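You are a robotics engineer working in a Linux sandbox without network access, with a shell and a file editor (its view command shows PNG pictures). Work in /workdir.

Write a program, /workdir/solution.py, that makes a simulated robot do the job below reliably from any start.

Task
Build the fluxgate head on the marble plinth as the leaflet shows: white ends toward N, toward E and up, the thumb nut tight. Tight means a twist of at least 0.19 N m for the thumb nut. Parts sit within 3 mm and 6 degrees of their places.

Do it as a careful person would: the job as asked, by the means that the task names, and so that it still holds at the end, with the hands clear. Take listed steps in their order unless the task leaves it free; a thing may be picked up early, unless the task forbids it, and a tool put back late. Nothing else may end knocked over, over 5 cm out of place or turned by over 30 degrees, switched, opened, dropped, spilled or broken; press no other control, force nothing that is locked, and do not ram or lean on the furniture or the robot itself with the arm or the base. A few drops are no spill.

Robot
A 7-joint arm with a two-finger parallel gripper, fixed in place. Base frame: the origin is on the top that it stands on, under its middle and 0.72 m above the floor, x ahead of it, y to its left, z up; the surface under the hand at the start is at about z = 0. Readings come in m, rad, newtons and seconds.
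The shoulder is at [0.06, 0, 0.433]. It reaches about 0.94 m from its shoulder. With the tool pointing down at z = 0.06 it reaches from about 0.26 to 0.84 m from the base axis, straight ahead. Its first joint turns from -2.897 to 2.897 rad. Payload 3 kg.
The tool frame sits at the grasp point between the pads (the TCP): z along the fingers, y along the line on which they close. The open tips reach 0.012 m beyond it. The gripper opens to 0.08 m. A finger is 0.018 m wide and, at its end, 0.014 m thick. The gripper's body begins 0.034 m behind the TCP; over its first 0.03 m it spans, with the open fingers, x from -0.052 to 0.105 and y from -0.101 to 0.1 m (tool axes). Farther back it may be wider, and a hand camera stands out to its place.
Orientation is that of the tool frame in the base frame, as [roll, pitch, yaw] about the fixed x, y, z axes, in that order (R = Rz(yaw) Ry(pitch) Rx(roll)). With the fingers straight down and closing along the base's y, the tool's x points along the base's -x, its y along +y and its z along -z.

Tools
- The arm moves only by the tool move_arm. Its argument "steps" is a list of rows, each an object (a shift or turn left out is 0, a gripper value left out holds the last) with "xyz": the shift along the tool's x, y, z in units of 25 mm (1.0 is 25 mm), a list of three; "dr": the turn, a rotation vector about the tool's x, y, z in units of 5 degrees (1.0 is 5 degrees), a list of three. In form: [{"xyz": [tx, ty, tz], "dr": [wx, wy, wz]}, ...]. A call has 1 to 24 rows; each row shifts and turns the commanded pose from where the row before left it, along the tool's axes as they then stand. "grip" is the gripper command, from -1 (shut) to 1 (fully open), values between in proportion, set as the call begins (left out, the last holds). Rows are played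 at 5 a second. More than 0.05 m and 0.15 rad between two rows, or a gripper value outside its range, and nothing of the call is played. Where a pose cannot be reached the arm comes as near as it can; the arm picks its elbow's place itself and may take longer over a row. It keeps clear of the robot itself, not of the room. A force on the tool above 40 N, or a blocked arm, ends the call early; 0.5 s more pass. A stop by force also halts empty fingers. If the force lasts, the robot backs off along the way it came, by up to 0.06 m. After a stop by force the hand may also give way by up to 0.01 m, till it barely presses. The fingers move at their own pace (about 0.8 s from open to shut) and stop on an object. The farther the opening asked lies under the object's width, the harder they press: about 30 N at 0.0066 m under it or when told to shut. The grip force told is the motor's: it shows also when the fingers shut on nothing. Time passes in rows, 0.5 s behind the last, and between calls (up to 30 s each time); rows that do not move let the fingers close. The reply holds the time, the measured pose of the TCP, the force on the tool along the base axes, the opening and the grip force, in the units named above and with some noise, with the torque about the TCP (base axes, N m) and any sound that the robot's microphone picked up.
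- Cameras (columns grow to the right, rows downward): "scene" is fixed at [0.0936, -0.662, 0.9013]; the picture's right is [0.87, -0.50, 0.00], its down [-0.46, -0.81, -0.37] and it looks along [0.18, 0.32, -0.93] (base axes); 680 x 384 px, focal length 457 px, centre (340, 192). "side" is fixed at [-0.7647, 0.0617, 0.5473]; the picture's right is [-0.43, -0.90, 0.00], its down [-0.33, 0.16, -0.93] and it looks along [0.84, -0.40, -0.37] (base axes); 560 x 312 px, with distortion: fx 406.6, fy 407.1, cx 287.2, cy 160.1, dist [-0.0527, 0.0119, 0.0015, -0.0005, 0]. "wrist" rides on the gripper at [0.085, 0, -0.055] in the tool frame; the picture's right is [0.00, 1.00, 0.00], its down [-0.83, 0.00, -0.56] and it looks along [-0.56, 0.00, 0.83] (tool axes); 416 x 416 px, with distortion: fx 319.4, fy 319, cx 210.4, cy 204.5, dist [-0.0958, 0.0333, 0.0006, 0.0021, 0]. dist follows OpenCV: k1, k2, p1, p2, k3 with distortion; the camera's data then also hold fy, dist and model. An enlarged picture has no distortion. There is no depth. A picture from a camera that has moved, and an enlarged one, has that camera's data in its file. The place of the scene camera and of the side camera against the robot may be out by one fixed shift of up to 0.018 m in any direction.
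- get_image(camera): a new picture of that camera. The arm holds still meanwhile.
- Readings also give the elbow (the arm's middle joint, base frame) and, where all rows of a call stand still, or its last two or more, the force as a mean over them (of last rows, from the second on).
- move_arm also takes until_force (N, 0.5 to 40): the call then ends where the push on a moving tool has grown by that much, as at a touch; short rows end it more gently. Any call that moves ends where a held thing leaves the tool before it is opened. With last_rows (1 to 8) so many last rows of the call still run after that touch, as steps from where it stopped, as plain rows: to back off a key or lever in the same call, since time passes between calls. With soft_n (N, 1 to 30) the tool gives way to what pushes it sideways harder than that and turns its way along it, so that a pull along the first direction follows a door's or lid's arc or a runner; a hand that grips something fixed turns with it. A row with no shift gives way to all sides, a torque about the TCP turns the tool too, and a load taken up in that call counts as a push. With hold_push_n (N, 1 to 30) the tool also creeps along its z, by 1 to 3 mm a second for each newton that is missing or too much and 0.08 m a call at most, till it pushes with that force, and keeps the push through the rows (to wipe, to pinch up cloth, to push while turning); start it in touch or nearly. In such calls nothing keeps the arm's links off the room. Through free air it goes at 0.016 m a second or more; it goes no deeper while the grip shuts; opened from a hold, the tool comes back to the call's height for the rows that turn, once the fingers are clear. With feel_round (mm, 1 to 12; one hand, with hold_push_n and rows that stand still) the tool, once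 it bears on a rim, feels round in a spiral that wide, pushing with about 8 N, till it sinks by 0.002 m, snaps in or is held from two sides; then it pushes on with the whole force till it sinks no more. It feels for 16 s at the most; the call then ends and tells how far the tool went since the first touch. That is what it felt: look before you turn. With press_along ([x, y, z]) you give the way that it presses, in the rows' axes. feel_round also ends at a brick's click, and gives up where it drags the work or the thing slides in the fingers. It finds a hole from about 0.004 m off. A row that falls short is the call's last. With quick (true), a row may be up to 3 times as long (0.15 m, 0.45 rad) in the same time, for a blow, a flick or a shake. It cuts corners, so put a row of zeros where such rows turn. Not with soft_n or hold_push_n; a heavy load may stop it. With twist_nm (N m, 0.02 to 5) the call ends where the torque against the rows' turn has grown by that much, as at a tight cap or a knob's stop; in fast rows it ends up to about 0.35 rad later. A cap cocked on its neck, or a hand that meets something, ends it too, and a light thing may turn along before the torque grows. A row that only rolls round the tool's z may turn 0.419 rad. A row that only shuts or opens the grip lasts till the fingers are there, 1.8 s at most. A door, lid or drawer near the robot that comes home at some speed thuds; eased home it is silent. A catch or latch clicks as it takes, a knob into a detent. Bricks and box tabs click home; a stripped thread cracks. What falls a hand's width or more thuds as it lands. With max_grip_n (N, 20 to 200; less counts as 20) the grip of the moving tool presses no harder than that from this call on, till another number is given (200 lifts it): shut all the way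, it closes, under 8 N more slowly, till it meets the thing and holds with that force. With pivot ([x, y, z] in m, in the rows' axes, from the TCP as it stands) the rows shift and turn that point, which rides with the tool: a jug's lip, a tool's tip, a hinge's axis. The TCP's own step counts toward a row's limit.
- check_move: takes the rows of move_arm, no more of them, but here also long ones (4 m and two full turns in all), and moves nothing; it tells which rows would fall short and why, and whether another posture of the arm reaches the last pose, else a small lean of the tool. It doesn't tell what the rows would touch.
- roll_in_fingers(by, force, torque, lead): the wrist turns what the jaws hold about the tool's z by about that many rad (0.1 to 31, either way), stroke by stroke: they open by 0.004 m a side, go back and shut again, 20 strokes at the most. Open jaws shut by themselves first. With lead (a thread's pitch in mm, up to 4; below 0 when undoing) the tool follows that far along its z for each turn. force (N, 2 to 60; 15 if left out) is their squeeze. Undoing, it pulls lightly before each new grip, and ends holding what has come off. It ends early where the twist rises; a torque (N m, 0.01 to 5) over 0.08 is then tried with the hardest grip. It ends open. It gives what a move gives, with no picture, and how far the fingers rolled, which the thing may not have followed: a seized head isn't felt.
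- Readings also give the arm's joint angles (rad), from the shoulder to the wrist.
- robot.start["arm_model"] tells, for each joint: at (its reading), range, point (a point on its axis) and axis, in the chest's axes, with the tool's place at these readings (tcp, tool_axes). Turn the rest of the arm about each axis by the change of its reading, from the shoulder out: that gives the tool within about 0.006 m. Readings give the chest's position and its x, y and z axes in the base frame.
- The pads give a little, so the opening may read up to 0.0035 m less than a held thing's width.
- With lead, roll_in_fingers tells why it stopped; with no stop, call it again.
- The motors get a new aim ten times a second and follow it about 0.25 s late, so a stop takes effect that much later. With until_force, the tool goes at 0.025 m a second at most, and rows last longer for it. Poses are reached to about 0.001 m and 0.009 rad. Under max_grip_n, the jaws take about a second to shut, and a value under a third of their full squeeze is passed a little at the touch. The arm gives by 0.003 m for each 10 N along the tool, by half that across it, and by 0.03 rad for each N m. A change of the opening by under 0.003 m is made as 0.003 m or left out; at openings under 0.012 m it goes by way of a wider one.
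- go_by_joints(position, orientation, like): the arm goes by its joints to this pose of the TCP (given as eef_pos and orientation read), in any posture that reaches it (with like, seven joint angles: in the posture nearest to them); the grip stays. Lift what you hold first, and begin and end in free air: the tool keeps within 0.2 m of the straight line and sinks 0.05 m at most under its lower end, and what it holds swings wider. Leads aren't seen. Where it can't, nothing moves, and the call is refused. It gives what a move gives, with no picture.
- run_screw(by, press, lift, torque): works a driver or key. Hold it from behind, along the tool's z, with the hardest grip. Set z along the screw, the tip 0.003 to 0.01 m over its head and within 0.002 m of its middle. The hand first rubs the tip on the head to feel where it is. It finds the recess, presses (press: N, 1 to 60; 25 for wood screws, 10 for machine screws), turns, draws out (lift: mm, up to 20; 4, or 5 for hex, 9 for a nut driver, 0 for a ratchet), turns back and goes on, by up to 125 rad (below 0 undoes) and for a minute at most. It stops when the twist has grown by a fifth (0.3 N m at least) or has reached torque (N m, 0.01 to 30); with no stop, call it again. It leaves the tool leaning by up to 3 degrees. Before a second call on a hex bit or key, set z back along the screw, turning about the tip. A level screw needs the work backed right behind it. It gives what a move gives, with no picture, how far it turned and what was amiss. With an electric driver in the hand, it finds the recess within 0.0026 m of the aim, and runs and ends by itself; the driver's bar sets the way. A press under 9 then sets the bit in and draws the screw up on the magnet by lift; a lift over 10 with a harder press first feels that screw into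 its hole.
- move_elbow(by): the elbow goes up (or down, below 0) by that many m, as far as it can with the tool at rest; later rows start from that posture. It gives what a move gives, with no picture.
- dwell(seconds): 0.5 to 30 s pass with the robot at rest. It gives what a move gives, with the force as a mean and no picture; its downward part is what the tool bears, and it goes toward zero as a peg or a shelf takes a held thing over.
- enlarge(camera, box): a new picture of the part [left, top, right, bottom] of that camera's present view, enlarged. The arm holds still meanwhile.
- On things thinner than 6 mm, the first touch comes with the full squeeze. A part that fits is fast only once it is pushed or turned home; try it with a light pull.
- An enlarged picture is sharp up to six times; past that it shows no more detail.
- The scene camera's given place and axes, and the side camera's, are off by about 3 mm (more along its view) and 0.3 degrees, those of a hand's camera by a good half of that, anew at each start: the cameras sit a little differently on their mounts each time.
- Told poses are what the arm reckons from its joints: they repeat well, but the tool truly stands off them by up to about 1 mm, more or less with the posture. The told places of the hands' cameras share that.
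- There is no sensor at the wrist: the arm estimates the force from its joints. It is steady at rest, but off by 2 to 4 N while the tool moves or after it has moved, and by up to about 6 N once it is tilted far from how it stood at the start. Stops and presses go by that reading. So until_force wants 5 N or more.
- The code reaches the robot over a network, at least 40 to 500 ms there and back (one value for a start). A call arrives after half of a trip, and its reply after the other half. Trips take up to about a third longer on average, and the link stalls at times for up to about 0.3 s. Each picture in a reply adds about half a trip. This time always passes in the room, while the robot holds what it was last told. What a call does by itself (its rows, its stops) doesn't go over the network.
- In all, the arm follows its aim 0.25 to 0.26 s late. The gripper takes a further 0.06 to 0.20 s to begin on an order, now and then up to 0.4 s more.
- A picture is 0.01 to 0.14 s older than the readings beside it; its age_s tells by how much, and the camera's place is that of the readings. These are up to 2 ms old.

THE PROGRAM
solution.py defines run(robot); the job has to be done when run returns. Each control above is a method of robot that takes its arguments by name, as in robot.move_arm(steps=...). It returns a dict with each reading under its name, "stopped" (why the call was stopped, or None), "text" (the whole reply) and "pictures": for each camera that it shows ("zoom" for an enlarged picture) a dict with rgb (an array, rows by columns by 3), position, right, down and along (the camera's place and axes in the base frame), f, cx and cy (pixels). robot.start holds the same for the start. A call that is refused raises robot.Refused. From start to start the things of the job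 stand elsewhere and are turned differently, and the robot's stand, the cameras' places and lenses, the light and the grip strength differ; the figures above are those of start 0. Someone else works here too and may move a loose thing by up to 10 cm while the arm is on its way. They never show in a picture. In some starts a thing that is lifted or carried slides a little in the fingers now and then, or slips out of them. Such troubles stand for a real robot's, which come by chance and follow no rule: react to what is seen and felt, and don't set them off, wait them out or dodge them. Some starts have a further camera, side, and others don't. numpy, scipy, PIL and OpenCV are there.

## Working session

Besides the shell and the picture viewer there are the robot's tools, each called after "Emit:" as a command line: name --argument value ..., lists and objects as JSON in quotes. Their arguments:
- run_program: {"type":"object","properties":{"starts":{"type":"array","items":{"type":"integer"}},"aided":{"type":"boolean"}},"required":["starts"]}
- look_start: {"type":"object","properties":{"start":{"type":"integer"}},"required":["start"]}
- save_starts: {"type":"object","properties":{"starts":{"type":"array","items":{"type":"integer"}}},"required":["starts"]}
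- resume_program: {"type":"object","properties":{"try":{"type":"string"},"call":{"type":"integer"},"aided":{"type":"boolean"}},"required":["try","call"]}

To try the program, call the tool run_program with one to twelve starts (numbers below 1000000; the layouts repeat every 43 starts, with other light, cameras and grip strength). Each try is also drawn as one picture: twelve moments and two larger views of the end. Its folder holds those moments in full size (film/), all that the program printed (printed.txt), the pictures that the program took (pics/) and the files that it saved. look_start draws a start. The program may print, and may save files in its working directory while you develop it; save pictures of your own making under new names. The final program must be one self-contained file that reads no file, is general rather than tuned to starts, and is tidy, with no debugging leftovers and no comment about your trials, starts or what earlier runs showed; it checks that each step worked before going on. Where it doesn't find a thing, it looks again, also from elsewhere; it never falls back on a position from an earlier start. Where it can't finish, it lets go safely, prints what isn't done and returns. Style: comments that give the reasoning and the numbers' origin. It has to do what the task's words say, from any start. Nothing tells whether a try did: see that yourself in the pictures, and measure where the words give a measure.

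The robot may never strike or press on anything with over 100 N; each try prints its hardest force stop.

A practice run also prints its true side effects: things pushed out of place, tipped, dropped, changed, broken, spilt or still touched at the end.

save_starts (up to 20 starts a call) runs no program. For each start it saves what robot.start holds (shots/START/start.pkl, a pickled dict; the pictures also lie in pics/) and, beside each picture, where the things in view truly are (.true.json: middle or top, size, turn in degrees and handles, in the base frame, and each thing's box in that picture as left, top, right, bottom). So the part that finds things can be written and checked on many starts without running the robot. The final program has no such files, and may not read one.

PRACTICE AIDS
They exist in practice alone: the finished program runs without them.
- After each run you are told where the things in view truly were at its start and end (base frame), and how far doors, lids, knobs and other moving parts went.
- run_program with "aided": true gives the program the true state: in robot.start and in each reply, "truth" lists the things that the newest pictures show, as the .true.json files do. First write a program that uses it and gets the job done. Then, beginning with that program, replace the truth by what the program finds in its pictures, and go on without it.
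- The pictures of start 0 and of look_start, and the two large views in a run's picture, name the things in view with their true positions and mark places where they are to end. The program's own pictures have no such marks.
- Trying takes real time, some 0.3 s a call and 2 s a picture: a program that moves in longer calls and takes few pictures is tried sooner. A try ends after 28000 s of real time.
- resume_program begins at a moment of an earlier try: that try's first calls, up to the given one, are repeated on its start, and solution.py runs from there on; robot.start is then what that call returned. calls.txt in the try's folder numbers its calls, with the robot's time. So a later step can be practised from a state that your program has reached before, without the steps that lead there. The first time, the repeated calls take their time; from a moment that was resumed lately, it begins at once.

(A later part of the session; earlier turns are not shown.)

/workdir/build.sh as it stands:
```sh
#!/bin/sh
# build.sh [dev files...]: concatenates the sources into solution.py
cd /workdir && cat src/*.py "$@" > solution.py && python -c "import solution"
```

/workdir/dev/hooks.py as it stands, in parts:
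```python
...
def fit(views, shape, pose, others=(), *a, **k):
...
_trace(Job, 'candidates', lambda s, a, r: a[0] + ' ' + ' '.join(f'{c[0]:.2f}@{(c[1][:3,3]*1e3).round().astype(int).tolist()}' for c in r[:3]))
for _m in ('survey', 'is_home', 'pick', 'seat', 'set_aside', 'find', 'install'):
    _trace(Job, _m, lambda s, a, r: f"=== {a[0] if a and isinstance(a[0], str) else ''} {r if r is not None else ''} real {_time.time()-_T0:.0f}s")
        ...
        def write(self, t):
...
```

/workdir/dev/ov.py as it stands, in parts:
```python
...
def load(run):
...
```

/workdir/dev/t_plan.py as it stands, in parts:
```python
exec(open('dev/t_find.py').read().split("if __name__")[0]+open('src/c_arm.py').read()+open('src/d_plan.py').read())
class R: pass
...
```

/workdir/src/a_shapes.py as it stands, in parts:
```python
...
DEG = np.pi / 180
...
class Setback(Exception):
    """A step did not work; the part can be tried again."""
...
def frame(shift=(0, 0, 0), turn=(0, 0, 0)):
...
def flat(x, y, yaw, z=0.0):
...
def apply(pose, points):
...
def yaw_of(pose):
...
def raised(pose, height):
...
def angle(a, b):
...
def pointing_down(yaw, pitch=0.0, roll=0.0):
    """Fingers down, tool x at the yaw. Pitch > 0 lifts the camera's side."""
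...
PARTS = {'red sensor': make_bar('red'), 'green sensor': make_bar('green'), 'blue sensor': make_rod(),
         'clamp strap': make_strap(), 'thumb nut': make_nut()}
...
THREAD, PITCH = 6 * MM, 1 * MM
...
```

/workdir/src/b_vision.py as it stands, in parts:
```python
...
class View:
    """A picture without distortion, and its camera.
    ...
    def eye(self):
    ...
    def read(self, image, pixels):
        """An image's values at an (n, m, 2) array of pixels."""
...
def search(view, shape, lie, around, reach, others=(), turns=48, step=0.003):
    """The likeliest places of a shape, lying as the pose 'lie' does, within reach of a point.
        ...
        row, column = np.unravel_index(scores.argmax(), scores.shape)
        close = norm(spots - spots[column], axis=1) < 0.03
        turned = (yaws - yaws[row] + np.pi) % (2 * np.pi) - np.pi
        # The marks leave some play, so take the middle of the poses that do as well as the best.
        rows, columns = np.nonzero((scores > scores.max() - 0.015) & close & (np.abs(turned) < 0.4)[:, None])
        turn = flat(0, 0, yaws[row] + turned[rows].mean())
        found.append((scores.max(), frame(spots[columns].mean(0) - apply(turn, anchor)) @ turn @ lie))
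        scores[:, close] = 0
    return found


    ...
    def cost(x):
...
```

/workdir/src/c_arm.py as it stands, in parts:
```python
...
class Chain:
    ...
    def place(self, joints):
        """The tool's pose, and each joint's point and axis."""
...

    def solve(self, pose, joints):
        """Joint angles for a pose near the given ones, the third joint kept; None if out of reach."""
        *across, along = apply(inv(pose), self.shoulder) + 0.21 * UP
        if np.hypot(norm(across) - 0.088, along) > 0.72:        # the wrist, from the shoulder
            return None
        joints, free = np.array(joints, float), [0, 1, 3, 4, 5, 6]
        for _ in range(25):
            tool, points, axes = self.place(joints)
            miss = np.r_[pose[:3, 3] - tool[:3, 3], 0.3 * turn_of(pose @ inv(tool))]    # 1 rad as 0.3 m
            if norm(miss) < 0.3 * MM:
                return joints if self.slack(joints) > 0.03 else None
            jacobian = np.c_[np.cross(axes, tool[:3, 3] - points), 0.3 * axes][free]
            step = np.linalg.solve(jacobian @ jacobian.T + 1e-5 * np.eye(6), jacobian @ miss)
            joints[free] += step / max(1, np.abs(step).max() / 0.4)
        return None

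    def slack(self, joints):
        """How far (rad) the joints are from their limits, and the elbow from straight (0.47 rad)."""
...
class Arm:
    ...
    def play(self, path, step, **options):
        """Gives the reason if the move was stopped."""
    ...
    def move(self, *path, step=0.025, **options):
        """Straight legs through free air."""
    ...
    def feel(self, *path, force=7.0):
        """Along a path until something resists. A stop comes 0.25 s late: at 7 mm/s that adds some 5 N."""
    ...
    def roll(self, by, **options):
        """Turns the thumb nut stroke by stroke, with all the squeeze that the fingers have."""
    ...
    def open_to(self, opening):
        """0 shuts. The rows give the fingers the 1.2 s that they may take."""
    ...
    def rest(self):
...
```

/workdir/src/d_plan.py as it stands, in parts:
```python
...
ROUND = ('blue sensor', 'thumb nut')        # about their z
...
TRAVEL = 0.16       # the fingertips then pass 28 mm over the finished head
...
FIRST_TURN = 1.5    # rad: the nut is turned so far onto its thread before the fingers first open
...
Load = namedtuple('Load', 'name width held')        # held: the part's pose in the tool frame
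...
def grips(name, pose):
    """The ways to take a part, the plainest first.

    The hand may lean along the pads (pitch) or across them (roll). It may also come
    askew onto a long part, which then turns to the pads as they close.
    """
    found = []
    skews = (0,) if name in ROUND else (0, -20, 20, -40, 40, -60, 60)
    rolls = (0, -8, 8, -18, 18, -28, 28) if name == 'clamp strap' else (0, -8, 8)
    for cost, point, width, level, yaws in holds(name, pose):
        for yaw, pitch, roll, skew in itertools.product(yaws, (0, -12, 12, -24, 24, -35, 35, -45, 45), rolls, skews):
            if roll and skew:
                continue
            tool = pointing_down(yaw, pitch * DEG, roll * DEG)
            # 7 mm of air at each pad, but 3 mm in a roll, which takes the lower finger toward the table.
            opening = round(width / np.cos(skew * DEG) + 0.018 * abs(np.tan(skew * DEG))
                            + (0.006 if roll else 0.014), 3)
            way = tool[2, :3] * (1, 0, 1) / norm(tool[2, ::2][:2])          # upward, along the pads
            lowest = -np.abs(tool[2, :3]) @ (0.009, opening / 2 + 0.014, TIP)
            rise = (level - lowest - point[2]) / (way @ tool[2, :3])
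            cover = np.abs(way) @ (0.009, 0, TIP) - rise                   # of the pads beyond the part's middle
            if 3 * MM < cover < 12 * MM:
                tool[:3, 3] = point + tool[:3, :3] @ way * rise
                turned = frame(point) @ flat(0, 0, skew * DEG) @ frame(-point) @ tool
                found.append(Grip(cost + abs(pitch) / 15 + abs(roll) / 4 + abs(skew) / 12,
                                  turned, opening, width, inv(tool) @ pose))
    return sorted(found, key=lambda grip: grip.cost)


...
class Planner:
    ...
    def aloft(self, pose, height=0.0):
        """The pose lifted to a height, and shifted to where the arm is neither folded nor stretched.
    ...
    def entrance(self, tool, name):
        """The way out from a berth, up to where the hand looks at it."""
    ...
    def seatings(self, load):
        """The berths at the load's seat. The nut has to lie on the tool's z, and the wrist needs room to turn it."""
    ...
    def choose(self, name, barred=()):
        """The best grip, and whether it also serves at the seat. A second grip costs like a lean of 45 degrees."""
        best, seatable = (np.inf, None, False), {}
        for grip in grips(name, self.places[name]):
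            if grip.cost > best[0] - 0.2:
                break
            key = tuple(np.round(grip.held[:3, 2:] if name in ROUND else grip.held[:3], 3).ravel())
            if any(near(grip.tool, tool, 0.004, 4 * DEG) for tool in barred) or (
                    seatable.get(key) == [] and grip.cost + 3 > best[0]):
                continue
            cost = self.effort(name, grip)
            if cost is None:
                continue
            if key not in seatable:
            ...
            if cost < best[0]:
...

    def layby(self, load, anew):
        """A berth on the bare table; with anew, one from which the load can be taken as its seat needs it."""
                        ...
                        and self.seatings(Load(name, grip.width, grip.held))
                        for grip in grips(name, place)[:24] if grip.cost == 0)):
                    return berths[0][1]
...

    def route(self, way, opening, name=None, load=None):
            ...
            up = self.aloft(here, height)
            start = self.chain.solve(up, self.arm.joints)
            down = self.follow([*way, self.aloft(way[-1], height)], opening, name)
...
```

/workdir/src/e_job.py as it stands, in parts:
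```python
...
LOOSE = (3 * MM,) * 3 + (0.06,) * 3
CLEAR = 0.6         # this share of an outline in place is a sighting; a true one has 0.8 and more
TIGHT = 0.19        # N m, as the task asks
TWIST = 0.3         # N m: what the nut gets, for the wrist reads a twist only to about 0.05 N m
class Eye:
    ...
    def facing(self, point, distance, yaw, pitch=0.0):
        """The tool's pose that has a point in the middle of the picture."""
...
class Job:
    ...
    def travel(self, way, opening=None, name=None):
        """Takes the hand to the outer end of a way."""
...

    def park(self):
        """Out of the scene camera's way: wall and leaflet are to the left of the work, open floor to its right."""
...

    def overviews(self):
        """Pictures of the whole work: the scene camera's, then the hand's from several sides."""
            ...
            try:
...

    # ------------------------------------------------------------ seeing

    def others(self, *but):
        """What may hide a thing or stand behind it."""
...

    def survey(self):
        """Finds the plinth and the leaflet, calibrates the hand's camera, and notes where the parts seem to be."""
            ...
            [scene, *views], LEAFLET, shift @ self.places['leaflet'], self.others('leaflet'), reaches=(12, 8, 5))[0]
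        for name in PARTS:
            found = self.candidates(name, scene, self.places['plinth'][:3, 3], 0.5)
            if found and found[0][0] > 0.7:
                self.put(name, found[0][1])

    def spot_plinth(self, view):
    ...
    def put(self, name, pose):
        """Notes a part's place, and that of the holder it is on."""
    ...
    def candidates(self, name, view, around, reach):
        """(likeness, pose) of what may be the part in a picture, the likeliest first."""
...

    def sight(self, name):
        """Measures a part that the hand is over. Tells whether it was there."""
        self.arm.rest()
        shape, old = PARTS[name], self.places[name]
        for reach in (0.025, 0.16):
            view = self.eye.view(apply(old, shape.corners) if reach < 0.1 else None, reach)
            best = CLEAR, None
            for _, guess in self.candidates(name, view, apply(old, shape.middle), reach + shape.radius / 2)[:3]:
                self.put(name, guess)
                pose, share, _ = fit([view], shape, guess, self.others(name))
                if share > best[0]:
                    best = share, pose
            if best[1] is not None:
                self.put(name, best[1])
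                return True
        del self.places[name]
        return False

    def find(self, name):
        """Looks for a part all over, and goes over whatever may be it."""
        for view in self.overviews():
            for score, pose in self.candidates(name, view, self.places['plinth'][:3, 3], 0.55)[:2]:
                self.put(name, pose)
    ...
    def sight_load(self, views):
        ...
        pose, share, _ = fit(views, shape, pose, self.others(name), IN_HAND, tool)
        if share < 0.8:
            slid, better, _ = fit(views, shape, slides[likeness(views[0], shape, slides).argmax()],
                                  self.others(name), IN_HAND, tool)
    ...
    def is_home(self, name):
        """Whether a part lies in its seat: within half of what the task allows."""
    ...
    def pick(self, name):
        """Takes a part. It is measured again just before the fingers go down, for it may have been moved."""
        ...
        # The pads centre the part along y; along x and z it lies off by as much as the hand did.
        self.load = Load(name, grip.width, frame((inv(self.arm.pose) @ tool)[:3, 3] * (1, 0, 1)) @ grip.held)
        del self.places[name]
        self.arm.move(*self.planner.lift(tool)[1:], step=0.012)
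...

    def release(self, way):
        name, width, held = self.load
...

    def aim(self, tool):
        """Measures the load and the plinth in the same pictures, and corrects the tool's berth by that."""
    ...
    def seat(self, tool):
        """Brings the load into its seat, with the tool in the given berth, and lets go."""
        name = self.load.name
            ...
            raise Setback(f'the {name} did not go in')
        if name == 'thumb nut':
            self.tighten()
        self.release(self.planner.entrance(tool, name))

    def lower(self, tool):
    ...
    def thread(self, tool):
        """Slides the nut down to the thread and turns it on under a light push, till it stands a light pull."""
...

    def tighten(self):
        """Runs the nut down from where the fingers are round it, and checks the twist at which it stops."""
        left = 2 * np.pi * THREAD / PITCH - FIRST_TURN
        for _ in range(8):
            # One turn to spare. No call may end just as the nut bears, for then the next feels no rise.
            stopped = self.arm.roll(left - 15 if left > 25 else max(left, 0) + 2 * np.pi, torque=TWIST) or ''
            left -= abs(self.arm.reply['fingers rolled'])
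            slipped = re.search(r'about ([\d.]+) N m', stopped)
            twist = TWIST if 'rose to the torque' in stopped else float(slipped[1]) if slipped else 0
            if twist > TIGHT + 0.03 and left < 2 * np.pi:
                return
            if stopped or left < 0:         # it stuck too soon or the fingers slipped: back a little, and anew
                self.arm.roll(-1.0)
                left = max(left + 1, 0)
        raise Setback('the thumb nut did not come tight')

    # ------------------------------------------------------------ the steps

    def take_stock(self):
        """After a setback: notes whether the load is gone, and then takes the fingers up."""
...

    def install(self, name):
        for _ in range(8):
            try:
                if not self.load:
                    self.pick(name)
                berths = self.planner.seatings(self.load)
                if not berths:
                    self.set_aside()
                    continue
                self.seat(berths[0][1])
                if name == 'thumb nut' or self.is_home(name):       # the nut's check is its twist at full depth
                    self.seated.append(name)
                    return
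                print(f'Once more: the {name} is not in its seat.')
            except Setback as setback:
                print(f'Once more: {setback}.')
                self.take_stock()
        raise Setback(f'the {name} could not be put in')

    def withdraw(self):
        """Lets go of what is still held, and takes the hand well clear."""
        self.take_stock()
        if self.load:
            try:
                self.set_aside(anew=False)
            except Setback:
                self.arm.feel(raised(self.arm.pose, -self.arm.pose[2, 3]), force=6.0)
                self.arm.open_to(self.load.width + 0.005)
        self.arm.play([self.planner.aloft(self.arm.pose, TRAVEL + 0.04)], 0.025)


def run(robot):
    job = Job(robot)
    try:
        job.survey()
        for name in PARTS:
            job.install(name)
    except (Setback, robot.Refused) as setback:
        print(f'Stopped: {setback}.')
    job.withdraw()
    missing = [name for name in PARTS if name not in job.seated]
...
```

```bash
cd /workdir && python - <<'EOF'
p='src/c_arm.py'; s=open(p).read()
s=s.replace("def solve(self, pose, joints):","def solve(self, pose, joints, slack=0.03):").replace("if self.slack(joints) > 0.03 else None","if self.slack(joints) > slack else None")
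open(p,'w').write(s)

p='src/d_plan.py'; s=open(p).read()
s=s.replace("start = self.chain.solve(up, self.arm.joints)","start = self.chain.solve(up, self.arm.joints, slack=-0.2)       # the robot's own elbow may do better")
s=s.replace("""        for grip in grips(name, self.places[name]):
            if grip.cost > best[0] - 0.2:
                break
""","""        for grip in sorted(grips(name, self.places[name]),
                           key=lambda grip: grip.cost + 0.05 * angle(grip.tool[:3, 0], self.arm.pose[:3, 0])):
            if grip.cost > best[0] - 0.2:
                break
""")
s=s.replace("""    return sorted(found, key=lambda grip: grip.cost)
""","""    return found
""").replace('"""The ways to take a part, the plainest first.','"""The ways to take a part; the plainer, the lower its cost.')
s=s.replace("for grip in grips(name, place)[:24] if grip.cost == 0","for grip in grips(name, place) if grip.cost == 0")
open(p,'w').write(s)

p='src/e_job.py'; s=open(p).read()
s=s.replace("""        for name in PARTS:
            found = self.candidates(name, scene, self.places['plinth'][:3, 3], 0.5)
            if found and found[0][0] > 0.7:
                self.put(name, found[0][1])
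""","""        for view in itertools.chain([scene], self.overviews(scene=False)):
            for name in [name for name in PARTS if name not in self.places]:
                for score, pose in self.candidates(name, view, self.places['plinth'][:3, 3], 0.5)[:1]:
                    if score > 0.85:        # parts come to 0.9 and more, other things to 0.8 at most
                        self.put(name, pose)
            if all(name in self.places for name in PARTS):
                break
""")
old=s[s.index("    def park(self):"):s.index("    # ------------------------------------------------------------ seeing")]
new='''    def overviews(self, scene=True):
        """Pictures of the whole work: the scene camera's, then the hand's from several sides."""
        def toward(turn):
            return flat(*self.arm.chain.shoulder[:2], max(bearing + turn * DEG, -150 * DEG))

        camera = View(self.robot.start['pictures']['scene']).pose
        bearing = self.arm.chain.bearing(self.places['plinth'][:3, 3] if 'plinth' in self.places
                                         else camera[:3, 3] - camera[:3, 2] * camera[2, 3] / camera[2, 2])
        if scene:
            # The arm steps aside to the right, over open floor; wall and leaflet are to the left.
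            self.travel([toward(-80) @ frame((0.42, 0, 0.34)) @ pointing_down(np.pi)])
            yield View(self.robot.get_image(camera='scene')['pictures']['scene'], self.scene_mount)
        for turn, radius in itertools.product((0, -30, 25), (0.4, 0.65, 0.25)):
            try:
                self.travel([self.planner.aloft(self.eye.facing(
                    apply(toward(turn), (radius, 0, 0)), 0.42,
                    yaw_of(toward(turn)) + (np.pi if radius > 0.3 else np.pi / 2), 15 * DEG))])
            except Setback:
                continue
            self.arm.rest()
            yield self.eye.view()

'''
s=s.replace(old,new)
old=s[s.index("    def sight(self, name):"):s.index("    def find(self, name):")]
new='''    def sight(self, name):
        """Measures a part that the hand is over. Tells whether it was there."""
        self.arm.rest()
        shape, old = PARTS[name], self.places[name]
        for reach in (0.025, 0.16):
            view = self.eye.view(apply(old, shape.corners) if reach < 0.1 else None, reach)
            found = self.candidates(name, view, apply(old, shape.middle), reach + shape.radius / 2)
            best = CLEAR, None
            for guess in [old] + [pose for score, pose in found[:3] if score > 0.7]:
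                self.put(name, guess)
                pose, share, _ = fit([view], shape, guess, self.others(name))
                if share > best[0]:
                    best = share, pose
                if share > SURE:
                    break
            if best[1] is not None:
                self.put(name, best[1])
                return True
        del self.places[name]
        return False

'''
s=s.replace(old,new)
s=s.replace("CLEAR = 0.6         # this share of an outline in place is a sighting; a true one has 0.8 and more\n","CLEAR, SURE = 0.6, 0.8      # of an outline's share that is in place: a wrong pose has under 0.6, most true ones over 0.8\n")
s=s.replace("if share < 0.8:\n            slid","if share < SURE:\n            slid")
s=s.replace("""        self.load = Load(name, grip.width, frame((inv(self.arm.pose) @ tool)[:3, 3] * (1, 0, 1)) @ grip.held)
""","""        held = frame((inv(self.arm.pose) @ tool)[:3, 3] * (1, 0, 1)) @ grip.held
        if name in ROUND:       # its marks toward the camera
            held = held @ flat(0, 0, np.arctan2(*-apply(inv(held), self.eye.place[:3, 3])[1::-1]))
        self.load = Load(name, grip.width, held)
""")
old=s[s.index("    def release(self, way):"):s.index("    def aim(self, tool):")]
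new='''    def release(self):
        name, width, held = self.load
        self.places[name] = self.arm.pose @ held
        self.arm.open_to(width + 0.005)
        self.load = None
        self.arm.move(*self.planner.entrance(self.arm.pose, name)[1:], step=0.012)

    def set_aside(self, anew=True):
        """Lays the load on the table, as a rule to take it again in a better grip."""
        tool, name = self.planner.layby(self.load, anew), self.load.name
        self.travel(self.planner.entrance(tool, name), self.load.width, name)
        self.arm.move(raised(tool, 0.008))
        self.arm.feel(raised(tool, -0.003), force=6.0)
        self.release()

'''
s=s.replace(old,new)
s=s.replace("""        if name == 'thumb nut':
            self.tighten()
        self.release(self.planner.entrance(tool, name))
""","")
s=s.replace('"""Brings the load into its seat, with the tool in the given berth, and lets go."""','"""Brings the load into its seat, with the tool in the given berth; the nut only onto its thread."""')
old=s[s.index("    def tighten(self):"):s.index("    # ------------------------------------------------------------ the steps")]
new='''    def tighten(self):
        """Runs the threaded nut down, and tells whether it stopped at full depth with the twist asked for."""
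        self.load = None
        left = 2 * np.pi * THREAD / PITCH - FIRST_TURN
        for _ in range(12):
            # A call has time for 15 rad. The last has to begin well before the nut bears, to feel the twist rise.
            stopped = self.arm.roll(min(left - 4, 12) if left > 6 else left + 6, torque=TWIST) or ''
            left -= abs(self.arm.reply['fingers rolled'])
            slipped = re.search(r'about ([\\d.]+) N m', stopped)
            twist = TWIST if 'rose to the torque' in stopped else float(slipped[1]) if slipped else 0
            if twist > TIGHT + 0.03 and left < 2 * np.pi:
                return True
            if stopped or left < 0:         # it stuck too soon or the fingers slipped: back a little, and anew
                self.arm.roll(-1.5)
                left = max(left, 0) + 1.5
        return False

'''
s=s.replace(old,new)
old=s[s.index("    def install(self, name):"):s.index("def run(robot):")]
new='''    def install(self, name):
        """Puts a part in, going back a step for whatever does not work."""
        for _ in range(8):
            try:
                if not self.load:
                    self.pick(name)
                berths = self.planner.seatings(self.load)
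                if not berths:
                    self.set_aside()
                    continue
                self.seat(berths[0][1])
                if name == 'thumb nut':
                    return
                self.release()
                if self.is_home(name):
                    return
                print(f'Once more: the {name} is not in its seat.')
            except Setback as setback:
                print(f'Once more: {setback}.')
                self.take_stock()
        raise Setback(f'the {name} could not be put in')

    def build(self):
        self.survey()
        for name in PARTS:
            self.install(name)
            if name == 'thumb nut' and not self.tighten():
                raise Setback('the thumb nut did not come tight')
            self.seated.append(name)

    def withdraw(self):
        """Lets go of what is still held, and takes the hand well clear."""
        self.take_stock()
        if self.load:
            try:
                self.set_aside(anew=False)
            except Setback:
                self.arm.feel(raised(self.arm.pose, -self.arm.pose[2, 3]), force=6.0)
        if self.arm.reply['finger_force'] > 5:
            self.arm.open_to(self.arm.opening + 0.012)
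        self.arm.play([raised(self.arm.pose, 0.03), self.planner.aloft(self.arm.pose, TRAVEL + 0.04)], 0.015)


'''
s=s.replace(old,new)
s=s.replace("""        job.survey()
        for name in PARTS:
            job.install(name)
    except""","""        job.build()
    except""")
open(p,'w').write(s)
p='dev/hooks.py'; s=open(p).read()
s=s.replace("'seat', 'set_aside',","'seat', 'tighten', 'set_aside',")
open(p,'w').write(s)
EOF
./build.sh dev/hooks.py; cat dev/t_find.py | head -40; cat dev/t_plan.py
```

```text
import sys,pickle,json,time; sys.path[:0]=['dev','.']
exec(open('src/a_shapes.py').read()+open('src/b_vision.py').read())
def truth(i):
    T={}
    for c in ('scene','wrist','side'):
        try: L=json.load(open(f'shots/{i}/pics/000_{c}.true.json'))['things']
        except FileNotFoundError: continue
        for t in L: T.setdefault((t['name'],tuple(t['centre'])),t)
    T=list(T.values()); out={}
    bars=[t for t in T if t['size'][0]==0.096]
    for t in T:
        F=flat(*t['centre'][:2],t['yaw']*DEG)
        if t['size'][0]==0.096: out['red sensor' if t is bars[0] else 'green sensor']=raised(F,.008)
        elif t['name']=='fluxgate sensor': out['block']=F
        elif t['name']=='clamp strap': out[t['name']]=raised(F,.014)@frame((-.002,0,0))
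        else: out[t['name']]=F
    return out
if __name__=='__main__':
  for i in range(20):
    s=pickle.load(open(f'shots/{i}/start.pkl','rb')); v=View(s['pictures']['scene']); T=truth(i); t0=time.time(); line=f'{i:2d} '
    oth=[(STAND,np.eye(4))]+([(LEAFLET,T['leaflet'])] if 'leaflet' in T else [])
    for name,shape,lie,turns in [('marble plinth',PLINTH,np.eye(4),60),('red sensor',PARTS['red sensor'],frame(.008*UP),48),('green sensor',PARTS['green sensor'],frame(.008*UP),48),('block',BLOCK,np.eye(4),1),('clamp strap',PARTS['clamp strap'],frame(.014*UP),60),('thumb nut',PARTS['thumb nut'],np.eye(4),1)]:
        c=T['marble plinth'][:3,3]
        F=search(v,shape,lie,(0.2,0) if shape is PLINTH else c,0.8 if shape is PLINTH else 0.5,oth,turns)
        if shape is PLINTH: oth.append((PLINTH,T[name])); sh=F[0][1][:2,3]-c[:2] if F and norm(F[0][1][:2,3]-c[:2])<.04 else np.zeros(2)
        e=[norm(p[:2,3]-sh-T[name][:2,3]) for _,p in F]
        k=int(np.argmin(e)) if F else None
        if k is None or e[k]>0.025: line+=f'| {name[:3]} MISS    {F[0][0] if F else 0:.2f}     '
        else:
            dy=(yaw_of(F[k][1])-yaw_of(T[name])+np.pi)%(2*np.pi)-np.pi
            line+=f'| {name[:3]} {F[k][0]:.2f}/{max([f[0] for j,f in enumerate(F) if j!=k]+[0]):.2f} {e[k]*1e3:2.0f} {dy/DEG if turns>1 else 0:4.0f} '
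    print(line,f'{time.time()-t0:.1f}s')
exec(open('dev/t_find.py').read().split("if __name__")[0]+open('src/c_arm.py').read()+open('src/d_plan.py').read())
class R: pass
def setup(i):
    s=pickle.load(open(f'shots/{i}/start.pkl','rb')); T=truth(i); r=R(); r.start=s; arm=Arm(r)
    if 'leaflet' not in T: T['leaflet']=search(View(s['pictures']['scene']),LEAFLET,np.eye(4),T['marble plinth'][:3,3],0.5,[(STAND,np.eye(4))],120,0.008)[0][1]
    pl={'table':np.eye(4),'stand':np.eye(4),'plinth':T['marble plinth'],'leaflet':T['leaflet'],'wall':T['leaflet'],'block':T['block'],'rest':raised(T['clamp strap'],-.014)@frame((.002,0,0)),'blue sensor':raised(T['block'],.005)}
    for n in PARTS:
        if n in T: pl[n]=T[n]
    return arm,pl,Planner(arm,pl)
if __name__=='__main__':
  for i in map(int,sys.argv[1:] or range(20)):
    arm,pl,P=setup(i); line=f'{i:2d}'
    for n in PARTS:
        t0=time.time(); g,ok=P.choose(n)
        if g is None: line+=f' | {n[:3]} NONE'
        else:
            z=g.tool[:3,2]; h=g.held
            line+=f' | {n[:3]} {"ok" if ok else "RE"} c{g.cost:.1f} p{np.degrees(np.arcsin(g.tool[2,0])):.0f} r{np.degrees(np.arcsin(g.tool[2,1])):.0f} x{inv(h)[0,3]*1e3:.0f} o{g.opening*1e3:.0f}'
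        line+=f' {time.time()-t0:.0f}s'
        pl[n]=pl['plinth']@SEATS[n]
    print(line,flush=True)
```

```bash
cd /workdir && python dev/t_find.py 2>&1 | cut -c1-170; (python dev/t_plan.py > /tmp/plan.txt 2>&1 &)
```

```text
 0 | mar 0.90/0.00  0   -2 | red 1.00/0.73  1    2 | gre 1.00/0.68  2    1 | blo 0.95/0.71  2    0 | cla 0.97/0.87  3   -1 | thu 1.00/1.00  1    0  1.9s
 1 | mar 0.87/0.00  0    2 | red 1.00/0.52  3    1 | gre 0.99/0.00  2   -2 | blo 0.95/0.59  5    0 | cla 0.98/0.76  4   -2 | thu 1.00/0.80  2    0  0.8s
 2 | mar 0.71/0.00  0    3 | red 0.99/0.58  2    0 | gre 0.99/0.00  1    2 | blo 0.52/0.00 11    0 | cla 0.98/0.84  3    1 | thu 0.99/0.74  2    0  1.0s
 3 | mar 0.82/0.00  0    0 | red MISS    0.70     | gre MISS    0.49     | blo 0.96/0.74  3    0 | cla 0.98/0.80  0    0 | thu 1.00/0.99  1    0  1.3s
 4 | mar 0.89/0.00  0    1 | red 1.00/0.65  2   -2 | gre 0.99/0.64  2    2 | blo 0.65/0.71  6    0 | cla 0.94/0.84  4    2 | thu 1.00/0.99  1    0  1.7s
 5 | mar 0.85/0.00  0   -1 | red 0.65/0.66  3    0 | gre 1.00/0.48  1   -1 | blo 0.95/0.70  2    0 | cla 0.97/0.84  3    1 | thu 1.00/0.99  1    0  1.6s
 6 | mar 0.84/0.00  0   -1 | red 1.00/0.57  0   -1 | gre 1.00/0.00  1    2 | blo 0.96/0.51  4    0 | cla 0.99/0.59  3   -1 | thu 1.00/0.87  1    0  0.7s
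 7 | mar 0.73/0.00  0    1 | red 1.00/0.68  2   -0 | gre 1.00/0.48  2   -0 | blo 0.95/0.75  3    0 | cla 0.96/0.83  1   -1 | thu 1.00/0.99  1    0  1.5s
 8 | mar 0.76/0.47  0    3 | red 0.99/0.57  3    0 | gre 0.99/0.00  2   -0 | blo 0.95/0.55  3    0 | cla 0.99/0.79  2   -1 | thu 0.98/0.82  2    0  0.9s
 9 | mar 0.74/0.00  0    3 | red 0.99/0.65  2    0 | gre 0.99/0.48  2   -2 | blo 0.94/0.74  0    0 | cla 0.94/0.86  2   -2 | thu 1.00/0.98  1    0  1.9s
10 | mar 0.81/0.00  0   -2 | red 1.00/0.50  3   -1 | gre 0.99/0.00  3   -1 | blo 0.87/0.55  4    0 | cla 0.99/0.69  0    2 | thu 1.00/0.77  2    0  0.7s
11 | mar 0.74/0.00  0   -2 | red 1.00/0.57  1   -2 | gre 0.99/0.00  1   -1 | blo 0.93/0.56  1    0 | cla 0.98/0.84  2    0 | thu 0.99/0.75  1    0  1.3s
12 | mar MISS    0.00     | red 0.84/0.48 12   -3 | gre 0.97/0.00 15    0 | blo 0.88/0.00 15    0 | cla 0.96/0.82 16   -2 | thu 0.99/0.70 12    0  1.3s
13 | mar 0.86/0.00  0    2 | red 1.00/0.59  4   -2 | gre 0.99/0.00  2    0 | blo 0.95/0.52  4    0 | cla 0.98/0.84  6   -1 | thu 1.00/0.79  4    0  0.9s
14 | mar 0.82/0.48  0   -0 | red 1.00/0.69  4    2 | gre 1.00/0.63  4   -1 | blo 0.95/0.69  1    0 | cla 0.92/0.90  2   -3 | thu 1.00/1.00  2    0  1.9s
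15 | mar 0.84/0.00  0   -2 | red 1.00/0.53  2    1 | gre 0.94/0.00  4   -4 | blo 0.94/0.53  2    0 | cla 0.96/0.85  3    0 | thu 1.00/0.73  1    0  0.8s
16 | mar 0.83/0.00  0    2 | red 1.00/0.68  1   -1 | gre 1.00/0.59  2    1 | blo 0.88/0.76  6    0 | cla 0.97/0.80  0    0 | thu 1.00/1.00  1    0  1.7s
17 | mar 0.46/0.00  0   -3 | red 1.00/0.59  8    2 | gre 1.00/0.00  6    0 | blo 0.95/0.77  5    0 | cla 0.95/0.79  4   -1 | thu 1.00/0.75  6    0  1.0s
18 | mar 0.64/0.00  0    1 | red 1.00/0.55  2   -3 | gre 1.00/0.00  1    1 | blo 0.96/0.69  2    0 | cla 0.98/0.84  2    1 | thu 1.00/0.89  1    0  1.4s
19 | mar 0.65/0.00  0   -3 | red 1.00/0.58  5    1 | gre 0.99/0.00  6   -3 | blo 0.87/0.50  3    0 | cla 0.98/0.85  5   -0 | thu 1.00/0.77  5    0  0.9s
```

Emit:
run_program --starts '[0,2,3,4,7,12,13,14]'

```text
start 0: the program ran to its end; ended at 451 s after 204 calls; force stops 0; side effects: none; picture: runs/019_start0/film.png
truly, at the start (base frame, m): marble plinth middle [0.201, -0.457, 0.05], turned -46.0 degrees; fluxgate sensor middle [0.073, -0.234, 0.008], turned 84.0 degrees; fluxgate sensor middle [0.283, -0.294, 0.008], turned 44.0 degrees; fluxgate sensor middle [0.381, -0.425, 0.043], turned -34.0 degrees; clamp strap middle [0.404, -0.504, 0.019], turned 27.0 degrees; thumb nut middle [0.163, -0.201, 0.007], turned 93.0 degrees
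truly, at the end (base frame, m): marble plinth middle [0.201, -0.457, 0.05], turned -47.0 degrees; fluxgate sensor middle [0.201, -0.457, 0.052], turned 43.0 degrees; fluxgate sensor middle [0.201, -0.457, 0.069], turned -46.0 degrees; fluxgate sensor middle [0.249, -0.458, 0.082], turned -51.0 degrees; clamp strap middle [0.203, -0.457, 0.082], turned -2.0 degrees; thumb nut middle [0.153, -0.455, 0.093], turned 154.0 degrees; sensor block middle [0.382, -0.425, 0.01], turned -34.0 degrees; strap rest middle [0.402, -0.505, 0.007], turned 27.0 degrees; leaflet middle [0.496, -0.236, 0.133], turned -66.0 degrees
set_aside ===   real 386s
feel_round t=275.2 [152.3, -455.7, 107.3] yaw 148.3 tilt 0.7 F=[-0.8, 0.2, 0.1] w=0.0247 stopped in row 5: it sank and bears again, or is held from two sides; the commanded pose is now the measured o
The head is built and the thumb nut is tight.
real 866s

start 2: the program ran to its end; ended at 503 s after 186 calls; force stops 0; side effects: none; picture: runs/019_start2/film.png
truly, at the start (base frame, m): marble plinth middle [0.215, -0.353, 0.05], turned -123.0 degrees; fluxgate sensor middle [0.034, -0.207, 0.008], turned -33.0 degrees; fluxgate sensor middle [0.116, -0.442, 0.008], turned 153.0 degrees; fluxgate sensor middle [0.374, -0.436, 0.043], turned -36.0 degrees; clamp strap middle [0.464, -0.459, 0.019], turned 29.0 degrees; thumb nut middle [0.4, -0.316, 0.007], turned -133.0 degrees; leaflet middle [0.376, -0.114, 0.133], turned -44.0 degrees; sensor block middle [0.374, -0.436, 0.01], turned -36.0 degrees; strap rest middle [0.462, -0.46, 0.007], turned 29.0 degrees
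truly, at the end (base frame, m): marble plinth middle [0.214, -0.353, 0.05], turned -122.0 degrees; fluxgate sensor middle [0.214, -0.353, 0.052], turned -32.0 degrees; fluxgate sensor middle [0.214, -0.352, 0.069], turned -122.0 degrees; fluxgate sensor middle [0.225, -0.4, 0.082], turned -54.0 degrees; clamp strap middle [0.214, -0.355, 0.082], turned -77.0 degrees; thumb nut middle [0.203, -0.306, 0.093], turned 154.0 degrees; leaflet middle [0.376, -0.114, 0.133], turned -44.0 degrees; sensor block middle [0.374, -0.436, 0.01], turned -36.0 degrees; strap rest middle [0.462, -0.46, 0.007], turned 29.0 degrees
feel_round t=265.6 [206.1, -305.7, 107.1] yaw 146.6 tilt 0.6 F=[-0.2, -0.5, 2.1] w=0.0246 stopped in row 5: it sank and bears again, or is held from two sides; the commanded pose is now the measured o
The head is built and the thumb nut is tight.
real 996s

start 3: the program ran to its end; ended at 313 s after 172 calls; force stops 0; side effects: none; picture: runs/019_start3/film.png
truly, at the start (base frame, m): marble plinth middle [0.585, -0.056, 0.05], turned -18.0 degrees; fluxgate sensor middle [0.498, 0.152, 0.008], turned 52.0 degrees; fluxgate sensor middle [0.339, 0.109, 0.008], turned -60.0 degrees; fluxgate sensor middle [0.768, 0.179, 0.043], turned -6.0 degrees; clamp strap middle [0.894, 0.077, 0.019], turned 108.0 degrees; thumb nut middle [0.632, 0.126, 0.007], turned 68.0 degrees; sensor block middle [0.768, 0.179, 0.01], turned -6.0 degrees
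truly, at the end (base frame, m): marble plinth middle [0.585, -0.056, 0.05], turned -18.0 degrees; fluxgate sensor middle [0.585, -0.056, 0.052], turned 72.0 degrees; fluxgate sensor middle [0.585, -0.056, 0.069], turned -18.0 degrees; fluxgate sensor middle [0.628, -0.034, 0.082], turned -23.0 degrees; clamp strap middle [0.509, 0.159, 0.005], turned 18.0 degrees; thumb nut middle [0.632, 0.126, 0.007], turned 68.0 degrees; sensor block middle [0.768, 0.178, 0.01], turned -6.0 degrees; leaflet middle [0.774, 0.342, 0.133], turned -10.0 degrees; strap rest middle [0.901, 0.074, 0.007], turned 111.0 degrees
Once more: the clamp strap is not seen in the fingers.
Once more: the clamp strap is not seen in the fingers.
Once more: the clamp strap is not seen in the fingers.
Once more: the clamp strap is not seen in the fingers.
Once more: the clamp strap is not seen in the fingers.
Once more: the clamp strap is not seen in the fingers.
Once more: the clamp strap is not seen in the fingers.
Once more: the clamp strap is not seen in the fingers.
Stopped: the clamp strap could not be put in.
set_aside ===   real 529s
Not done: clamp strap, thumb nut.
real 532s

start 4: the program ran to its end; ended at 462 s after 209 calls; force stops 0; side effects: none; picture: runs/019_start4/film.png
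truly, at the start (base frame, m): marble plinth middle [0.284, -0.299, 0.05], turned 137.0 degrees; fluxgate sensor middle [0.213, -0.122, 0.008], turned -168.0 degrees; fluxgate sensor middle [0.093, -0.215, 0.008], turned 101.0 degrees; fluxgate sensor middle [0.382, -0.388, 0.043], turned -75.0 degrees; clamp strap middle [0.496, -0.26, 0.019], turned 64.0 degrees; thumb nut middle [0.301, -0.137, 0.007], turned -94.0 degrees
truly, at the end (base frame, m): marble plinth middle [0.284, -0.299, 0.05], turned 137.0 degrees; fluxgate sensor middle [0.284, -0.299, 0.052], turned -132.0 degrees; fluxgate sensor middle [0.285, -0.299, 0.069], turned 137.0 degrees; fluxgate sensor middle [0.236, -0.301, 0.082], turned -180.0 degrees; clamp strap middle [0.282, -0.3, 0.082], turned -178.0 degrees; thumb nut middle [0.332, -0.297, 0.093], turned -121.0 degrees; sensor block middle [0.383, -0.387, 0.01], turned -75.0 degrees; strap rest middle [0.495, -0.262, 0.007], turned 64.0 degrees; leaflet middle [0.475, -0.009, 0.133], turned -36.0 degrees
set_aside ===   real 150s
The head is built and the thumb nut is tight.
real 886s

start 7: the program ran to its end; ended at 495 s after 212 calls; force stops 0; side effects: none; picture: runs/019_start7/film.png
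truly, at the start (base frame, m): marble plinth middle [0.349, -0.37, 0.05], turned -177.0 degrees; fluxgate sensor middle [0.3, -0.211, 0.008], turned 174.0 degrees; fluxgate sensor middle [0.192, -0.349, 0.008], turned -150.0 degrees; fluxgate sensor middle [0.54, -0.217, 0.043], turned 1.0 degrees; clamp strap middle [0.638, -0.267, 0.019], turned 100.0 degrees; thumb nut middle [0.229, -0.141, 0.007], turned -179.0 degrees
truly, at the end (base frame, m): marble plinth middle [0.401, -0.387, 0.05], turned -175.0 degrees; fluxgate sensor middle [0.402, -0.388, 0.052], turned -85.0 degrees; fluxgate sensor middle [0.402, -0.387, 0.069], turned -175.0 degrees; fluxgate sensor middle [0.37, -0.424, 0.082], turned -25.0 degrees; clamp strap middle [0.399, -0.389, 0.082], turned -130.0 degrees; thumb nut middle [0.432, -0.35, 0.093], turned 72.0 degrees; sensor block middle [0.54, -0.217, 0.01], turned 1.0 degrees; strap rest middle [0.638, -0.269, 0.007], turned 100.0 degrees; leaflet middle [0.408, 0.028, 0.133], turned -16.0 degrees
Once more: the red sensor has slid in the fingers, or the plinth has been moved.
feel_round t=167.8 [371.1, -426.0, 111.3] yaw 154.0 tilt 0.5 F=[1.5, 1.0, 1.0] w=0.016 stopped in row 5: it sank and bears again, or is held from two sides; the commanded pose is now the measured o
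set_aside ===   real 455s
feel_round t=309.6 [432.6, -351.9, 106.1] yaw 109.2 tilt 0.6 F=[1.0, 0.4, 1.7] w=0.025 stopped in row 5: it sank and bears again, or is held from two sides; the commanded pose is now the measured o
The head is built and the thumb nut is tight.
real 962s

start 12: the program ran to its end; ended at 512 s after 348 calls; force stops 0; side effects: none; picture: runs/019_start12/film.png
truly, at the start (base frame, m): marble plinth middle [0.376, 0.406, 0.05], turned -77.0 degrees; fluxgate sensor middle [0.236, 0.329, 0.008], turned 158.0 degrees; fluxgate sensor middle [0.329, 0.148, 0.008], turned -158.0 degrees; fluxgate sensor middle [0.536, 0.477, 0.043], turned 43.0 degrees; clamp strap middle [0.652, 0.455, 0.019], turned 146.0 degrees; thumb nut middle [0.595, 0.596, 0.007], turned 162.0 degrees; sensor block middle [0.536, 0.477, 0.01], turned 43.0 degrees; strap rest middle [0.654, 0.454, 0.007], turned 146.0 degrees; leaflet middle [0.185, 0.549, 0.133], turned 34.0 degrees
truly, at the end (base frame, m): marble plinth middle [0.432, 0.378, 0.05], turned -78.0 degrees; fluxgate sensor middle [0.433, 0.378, 0.052], turned 12.0 degrees; fluxgate sensor middle [0.432, 0.377, 0.069], turned -78.0 degrees; fluxgate sensor middle [0.473, 0.352, 0.082], turned 23.0 degrees; clamp strap middle [0.652, 0.455, 0.019], turned 146.0 degrees; thumb nut middle [0.595, 0.596, 0.007], turned 162.0 degrees; sensor block middle [0.536, 0.477, 0.01], turned 43.0 degrees; strap rest middle [0.654, 0.454, 0.007], turned 146.0 degrees; leaflet middle [0.185, 0.549, 0.133], turned 34.0 degrees
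Once more: the plinth is not where it was.
Once more: the plinth is not where it was.
Once more: the plinth is not where it was.
Once more: the red sensor has slid in the fingers, or the plinth has been moved.
Once more: the blue sensor is not in its seat.
feel_round t=245.6 [474.2, 354.7, 106.6] yaw -78.9 tilt 0.4 F=[-9.9, -3.7, 7.2] w=0.0157 
Once more: the blue sensor is not in its seat.
Once more: the blue sensor is not in its seat.
Once more: the blue sensor is not in its seat.
feel_round t=373.5 [473.1, 352.7, 108.5] yaw -79.1 tilt 0.5 F=[-1.2, -0.6, 1.9] w=0.016 stopped in row 5: it sank and bears again, or is held from two sides; the commanded pose is now the measured o
Once more: the blue sensor is not in its seat.
Once more: the blue sensor is not in its seat.
Once more: the blue sensor is not in its seat.
Once more: the blue sensor is not in its seat.
Stopped: the blue sensor could not be put in.
Not done: blue sensor, clamp strap, thumb nut.
real 859s

start 13: the program ran to its end; ended at 484 s after 203 calls; force stops 0; side effects: none; picture: runs/019_start13/film.png
truly, at the start (base frame, m): marble plinth middle [0.224, -0.444, 0.05], turned 88.0 degrees; fluxgate sensor middle [0.391, -0.333, 0.008], turned 116.0 degrees; fluxgate sensor middle [0.041, -0.333, 0.008], turned -98.0 degrees; fluxgate sensor middle [0.352, -0.539, 0.043], turned -45.0 degrees; clamp strap middle [0.483, -0.55, 0.019], turned 13.0 degrees; thumb nut middle [0.388, -0.625, 0.007], turned -74.0 degrees; leaflet middle [0.45, -0.168, 0.133], turned -55.0 degrees; sensor block middle [0.352, -0.539, 0.01], turned -45.0 degrees; strap rest middle [0.481, -0.55, 0.007], turned 13.0 degrees
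truly, at the end (base frame, m): marble plinth middle [0.224, -0.443, 0.05], turned 89.0 degrees; fluxgate sensor middle [0.224, -0.444, 0.052], turned 179.0 degrees; fluxgate sensor middle [0.224, -0.444, 0.069], turned 89.0 degrees; fluxgate sensor middle [0.191, -0.408, 0.082], turned -62.0 degrees; clamp strap middle [0.222, -0.441, 0.082], turned 134.0 degrees; thumb nut middle [0.257, -0.478, 0.093], turned -103.0 degrees; sensor block middle [0.353, -0.538, 0.01], turned -45.0 degrees; strap rest middle [0.481, -0.55, 0.007], turned 13.0 degrees; leaflet middle [0.452, -0.167, 0.133], turned -54.0 degrees
Once more: the green sensor has moved.
find === green sensor  real 192s
The head is built and the thumb nut is tight.
real 895s

start 14: the program ran to its end; ended at 530 s after 188 calls; force stops 0; side effects: none; picture: runs/019_start14/film.png
truly, at the start (base frame, m): marble plinth middle [0.336, 0.408, 0.05], turned -39.0 degrees; fluxgate sensor middle [0.457, 0.205, 0.008], turned -99.0 degrees; fluxgate sensor middle [0.226, 0.283, 0.008], turned -100.0 degrees; fluxgate sensor middle [0.51, 0.398, 0.043], turned 16.0 degrees; clamp strap middle [0.55, 0.545, 0.019], turned 153.0 degrees; thumb nut middle [0.457, 0.305, 0.007], turned 130.0 degrees; sensor block middle [0.51, 0.398, 0.01], turned 16.0 degrees
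truly, at the end (base frame, m): marble plinth middle [0.335, 0.408, 0.05], turned -39.0 degrees; fluxgate sensor middle [0.336, 0.408, 0.052], turned 51.0 degrees; fluxgate sensor middle [0.335, 0.408, 0.069], turned -39.0 degrees; fluxgate sensor middle [0.383, 0.413, 0.082], turned 21.0 degrees; clamp strap middle [0.338, 0.408, 0.082], turned 6.0 degrees; thumb nut middle [0.288, 0.403, 0.093], turned 137.0 degrees; leaflet middle [0.232, 0.622, 0.133], turned 40.0 degrees; sensor block middle [0.51, 0.399, 0.01], turned 16.0 degrees; strap rest middle [0.552, 0.544, 0.007], turned 153.0 degrees
The head is built and the thumb nut is tight.
real 1085s
```

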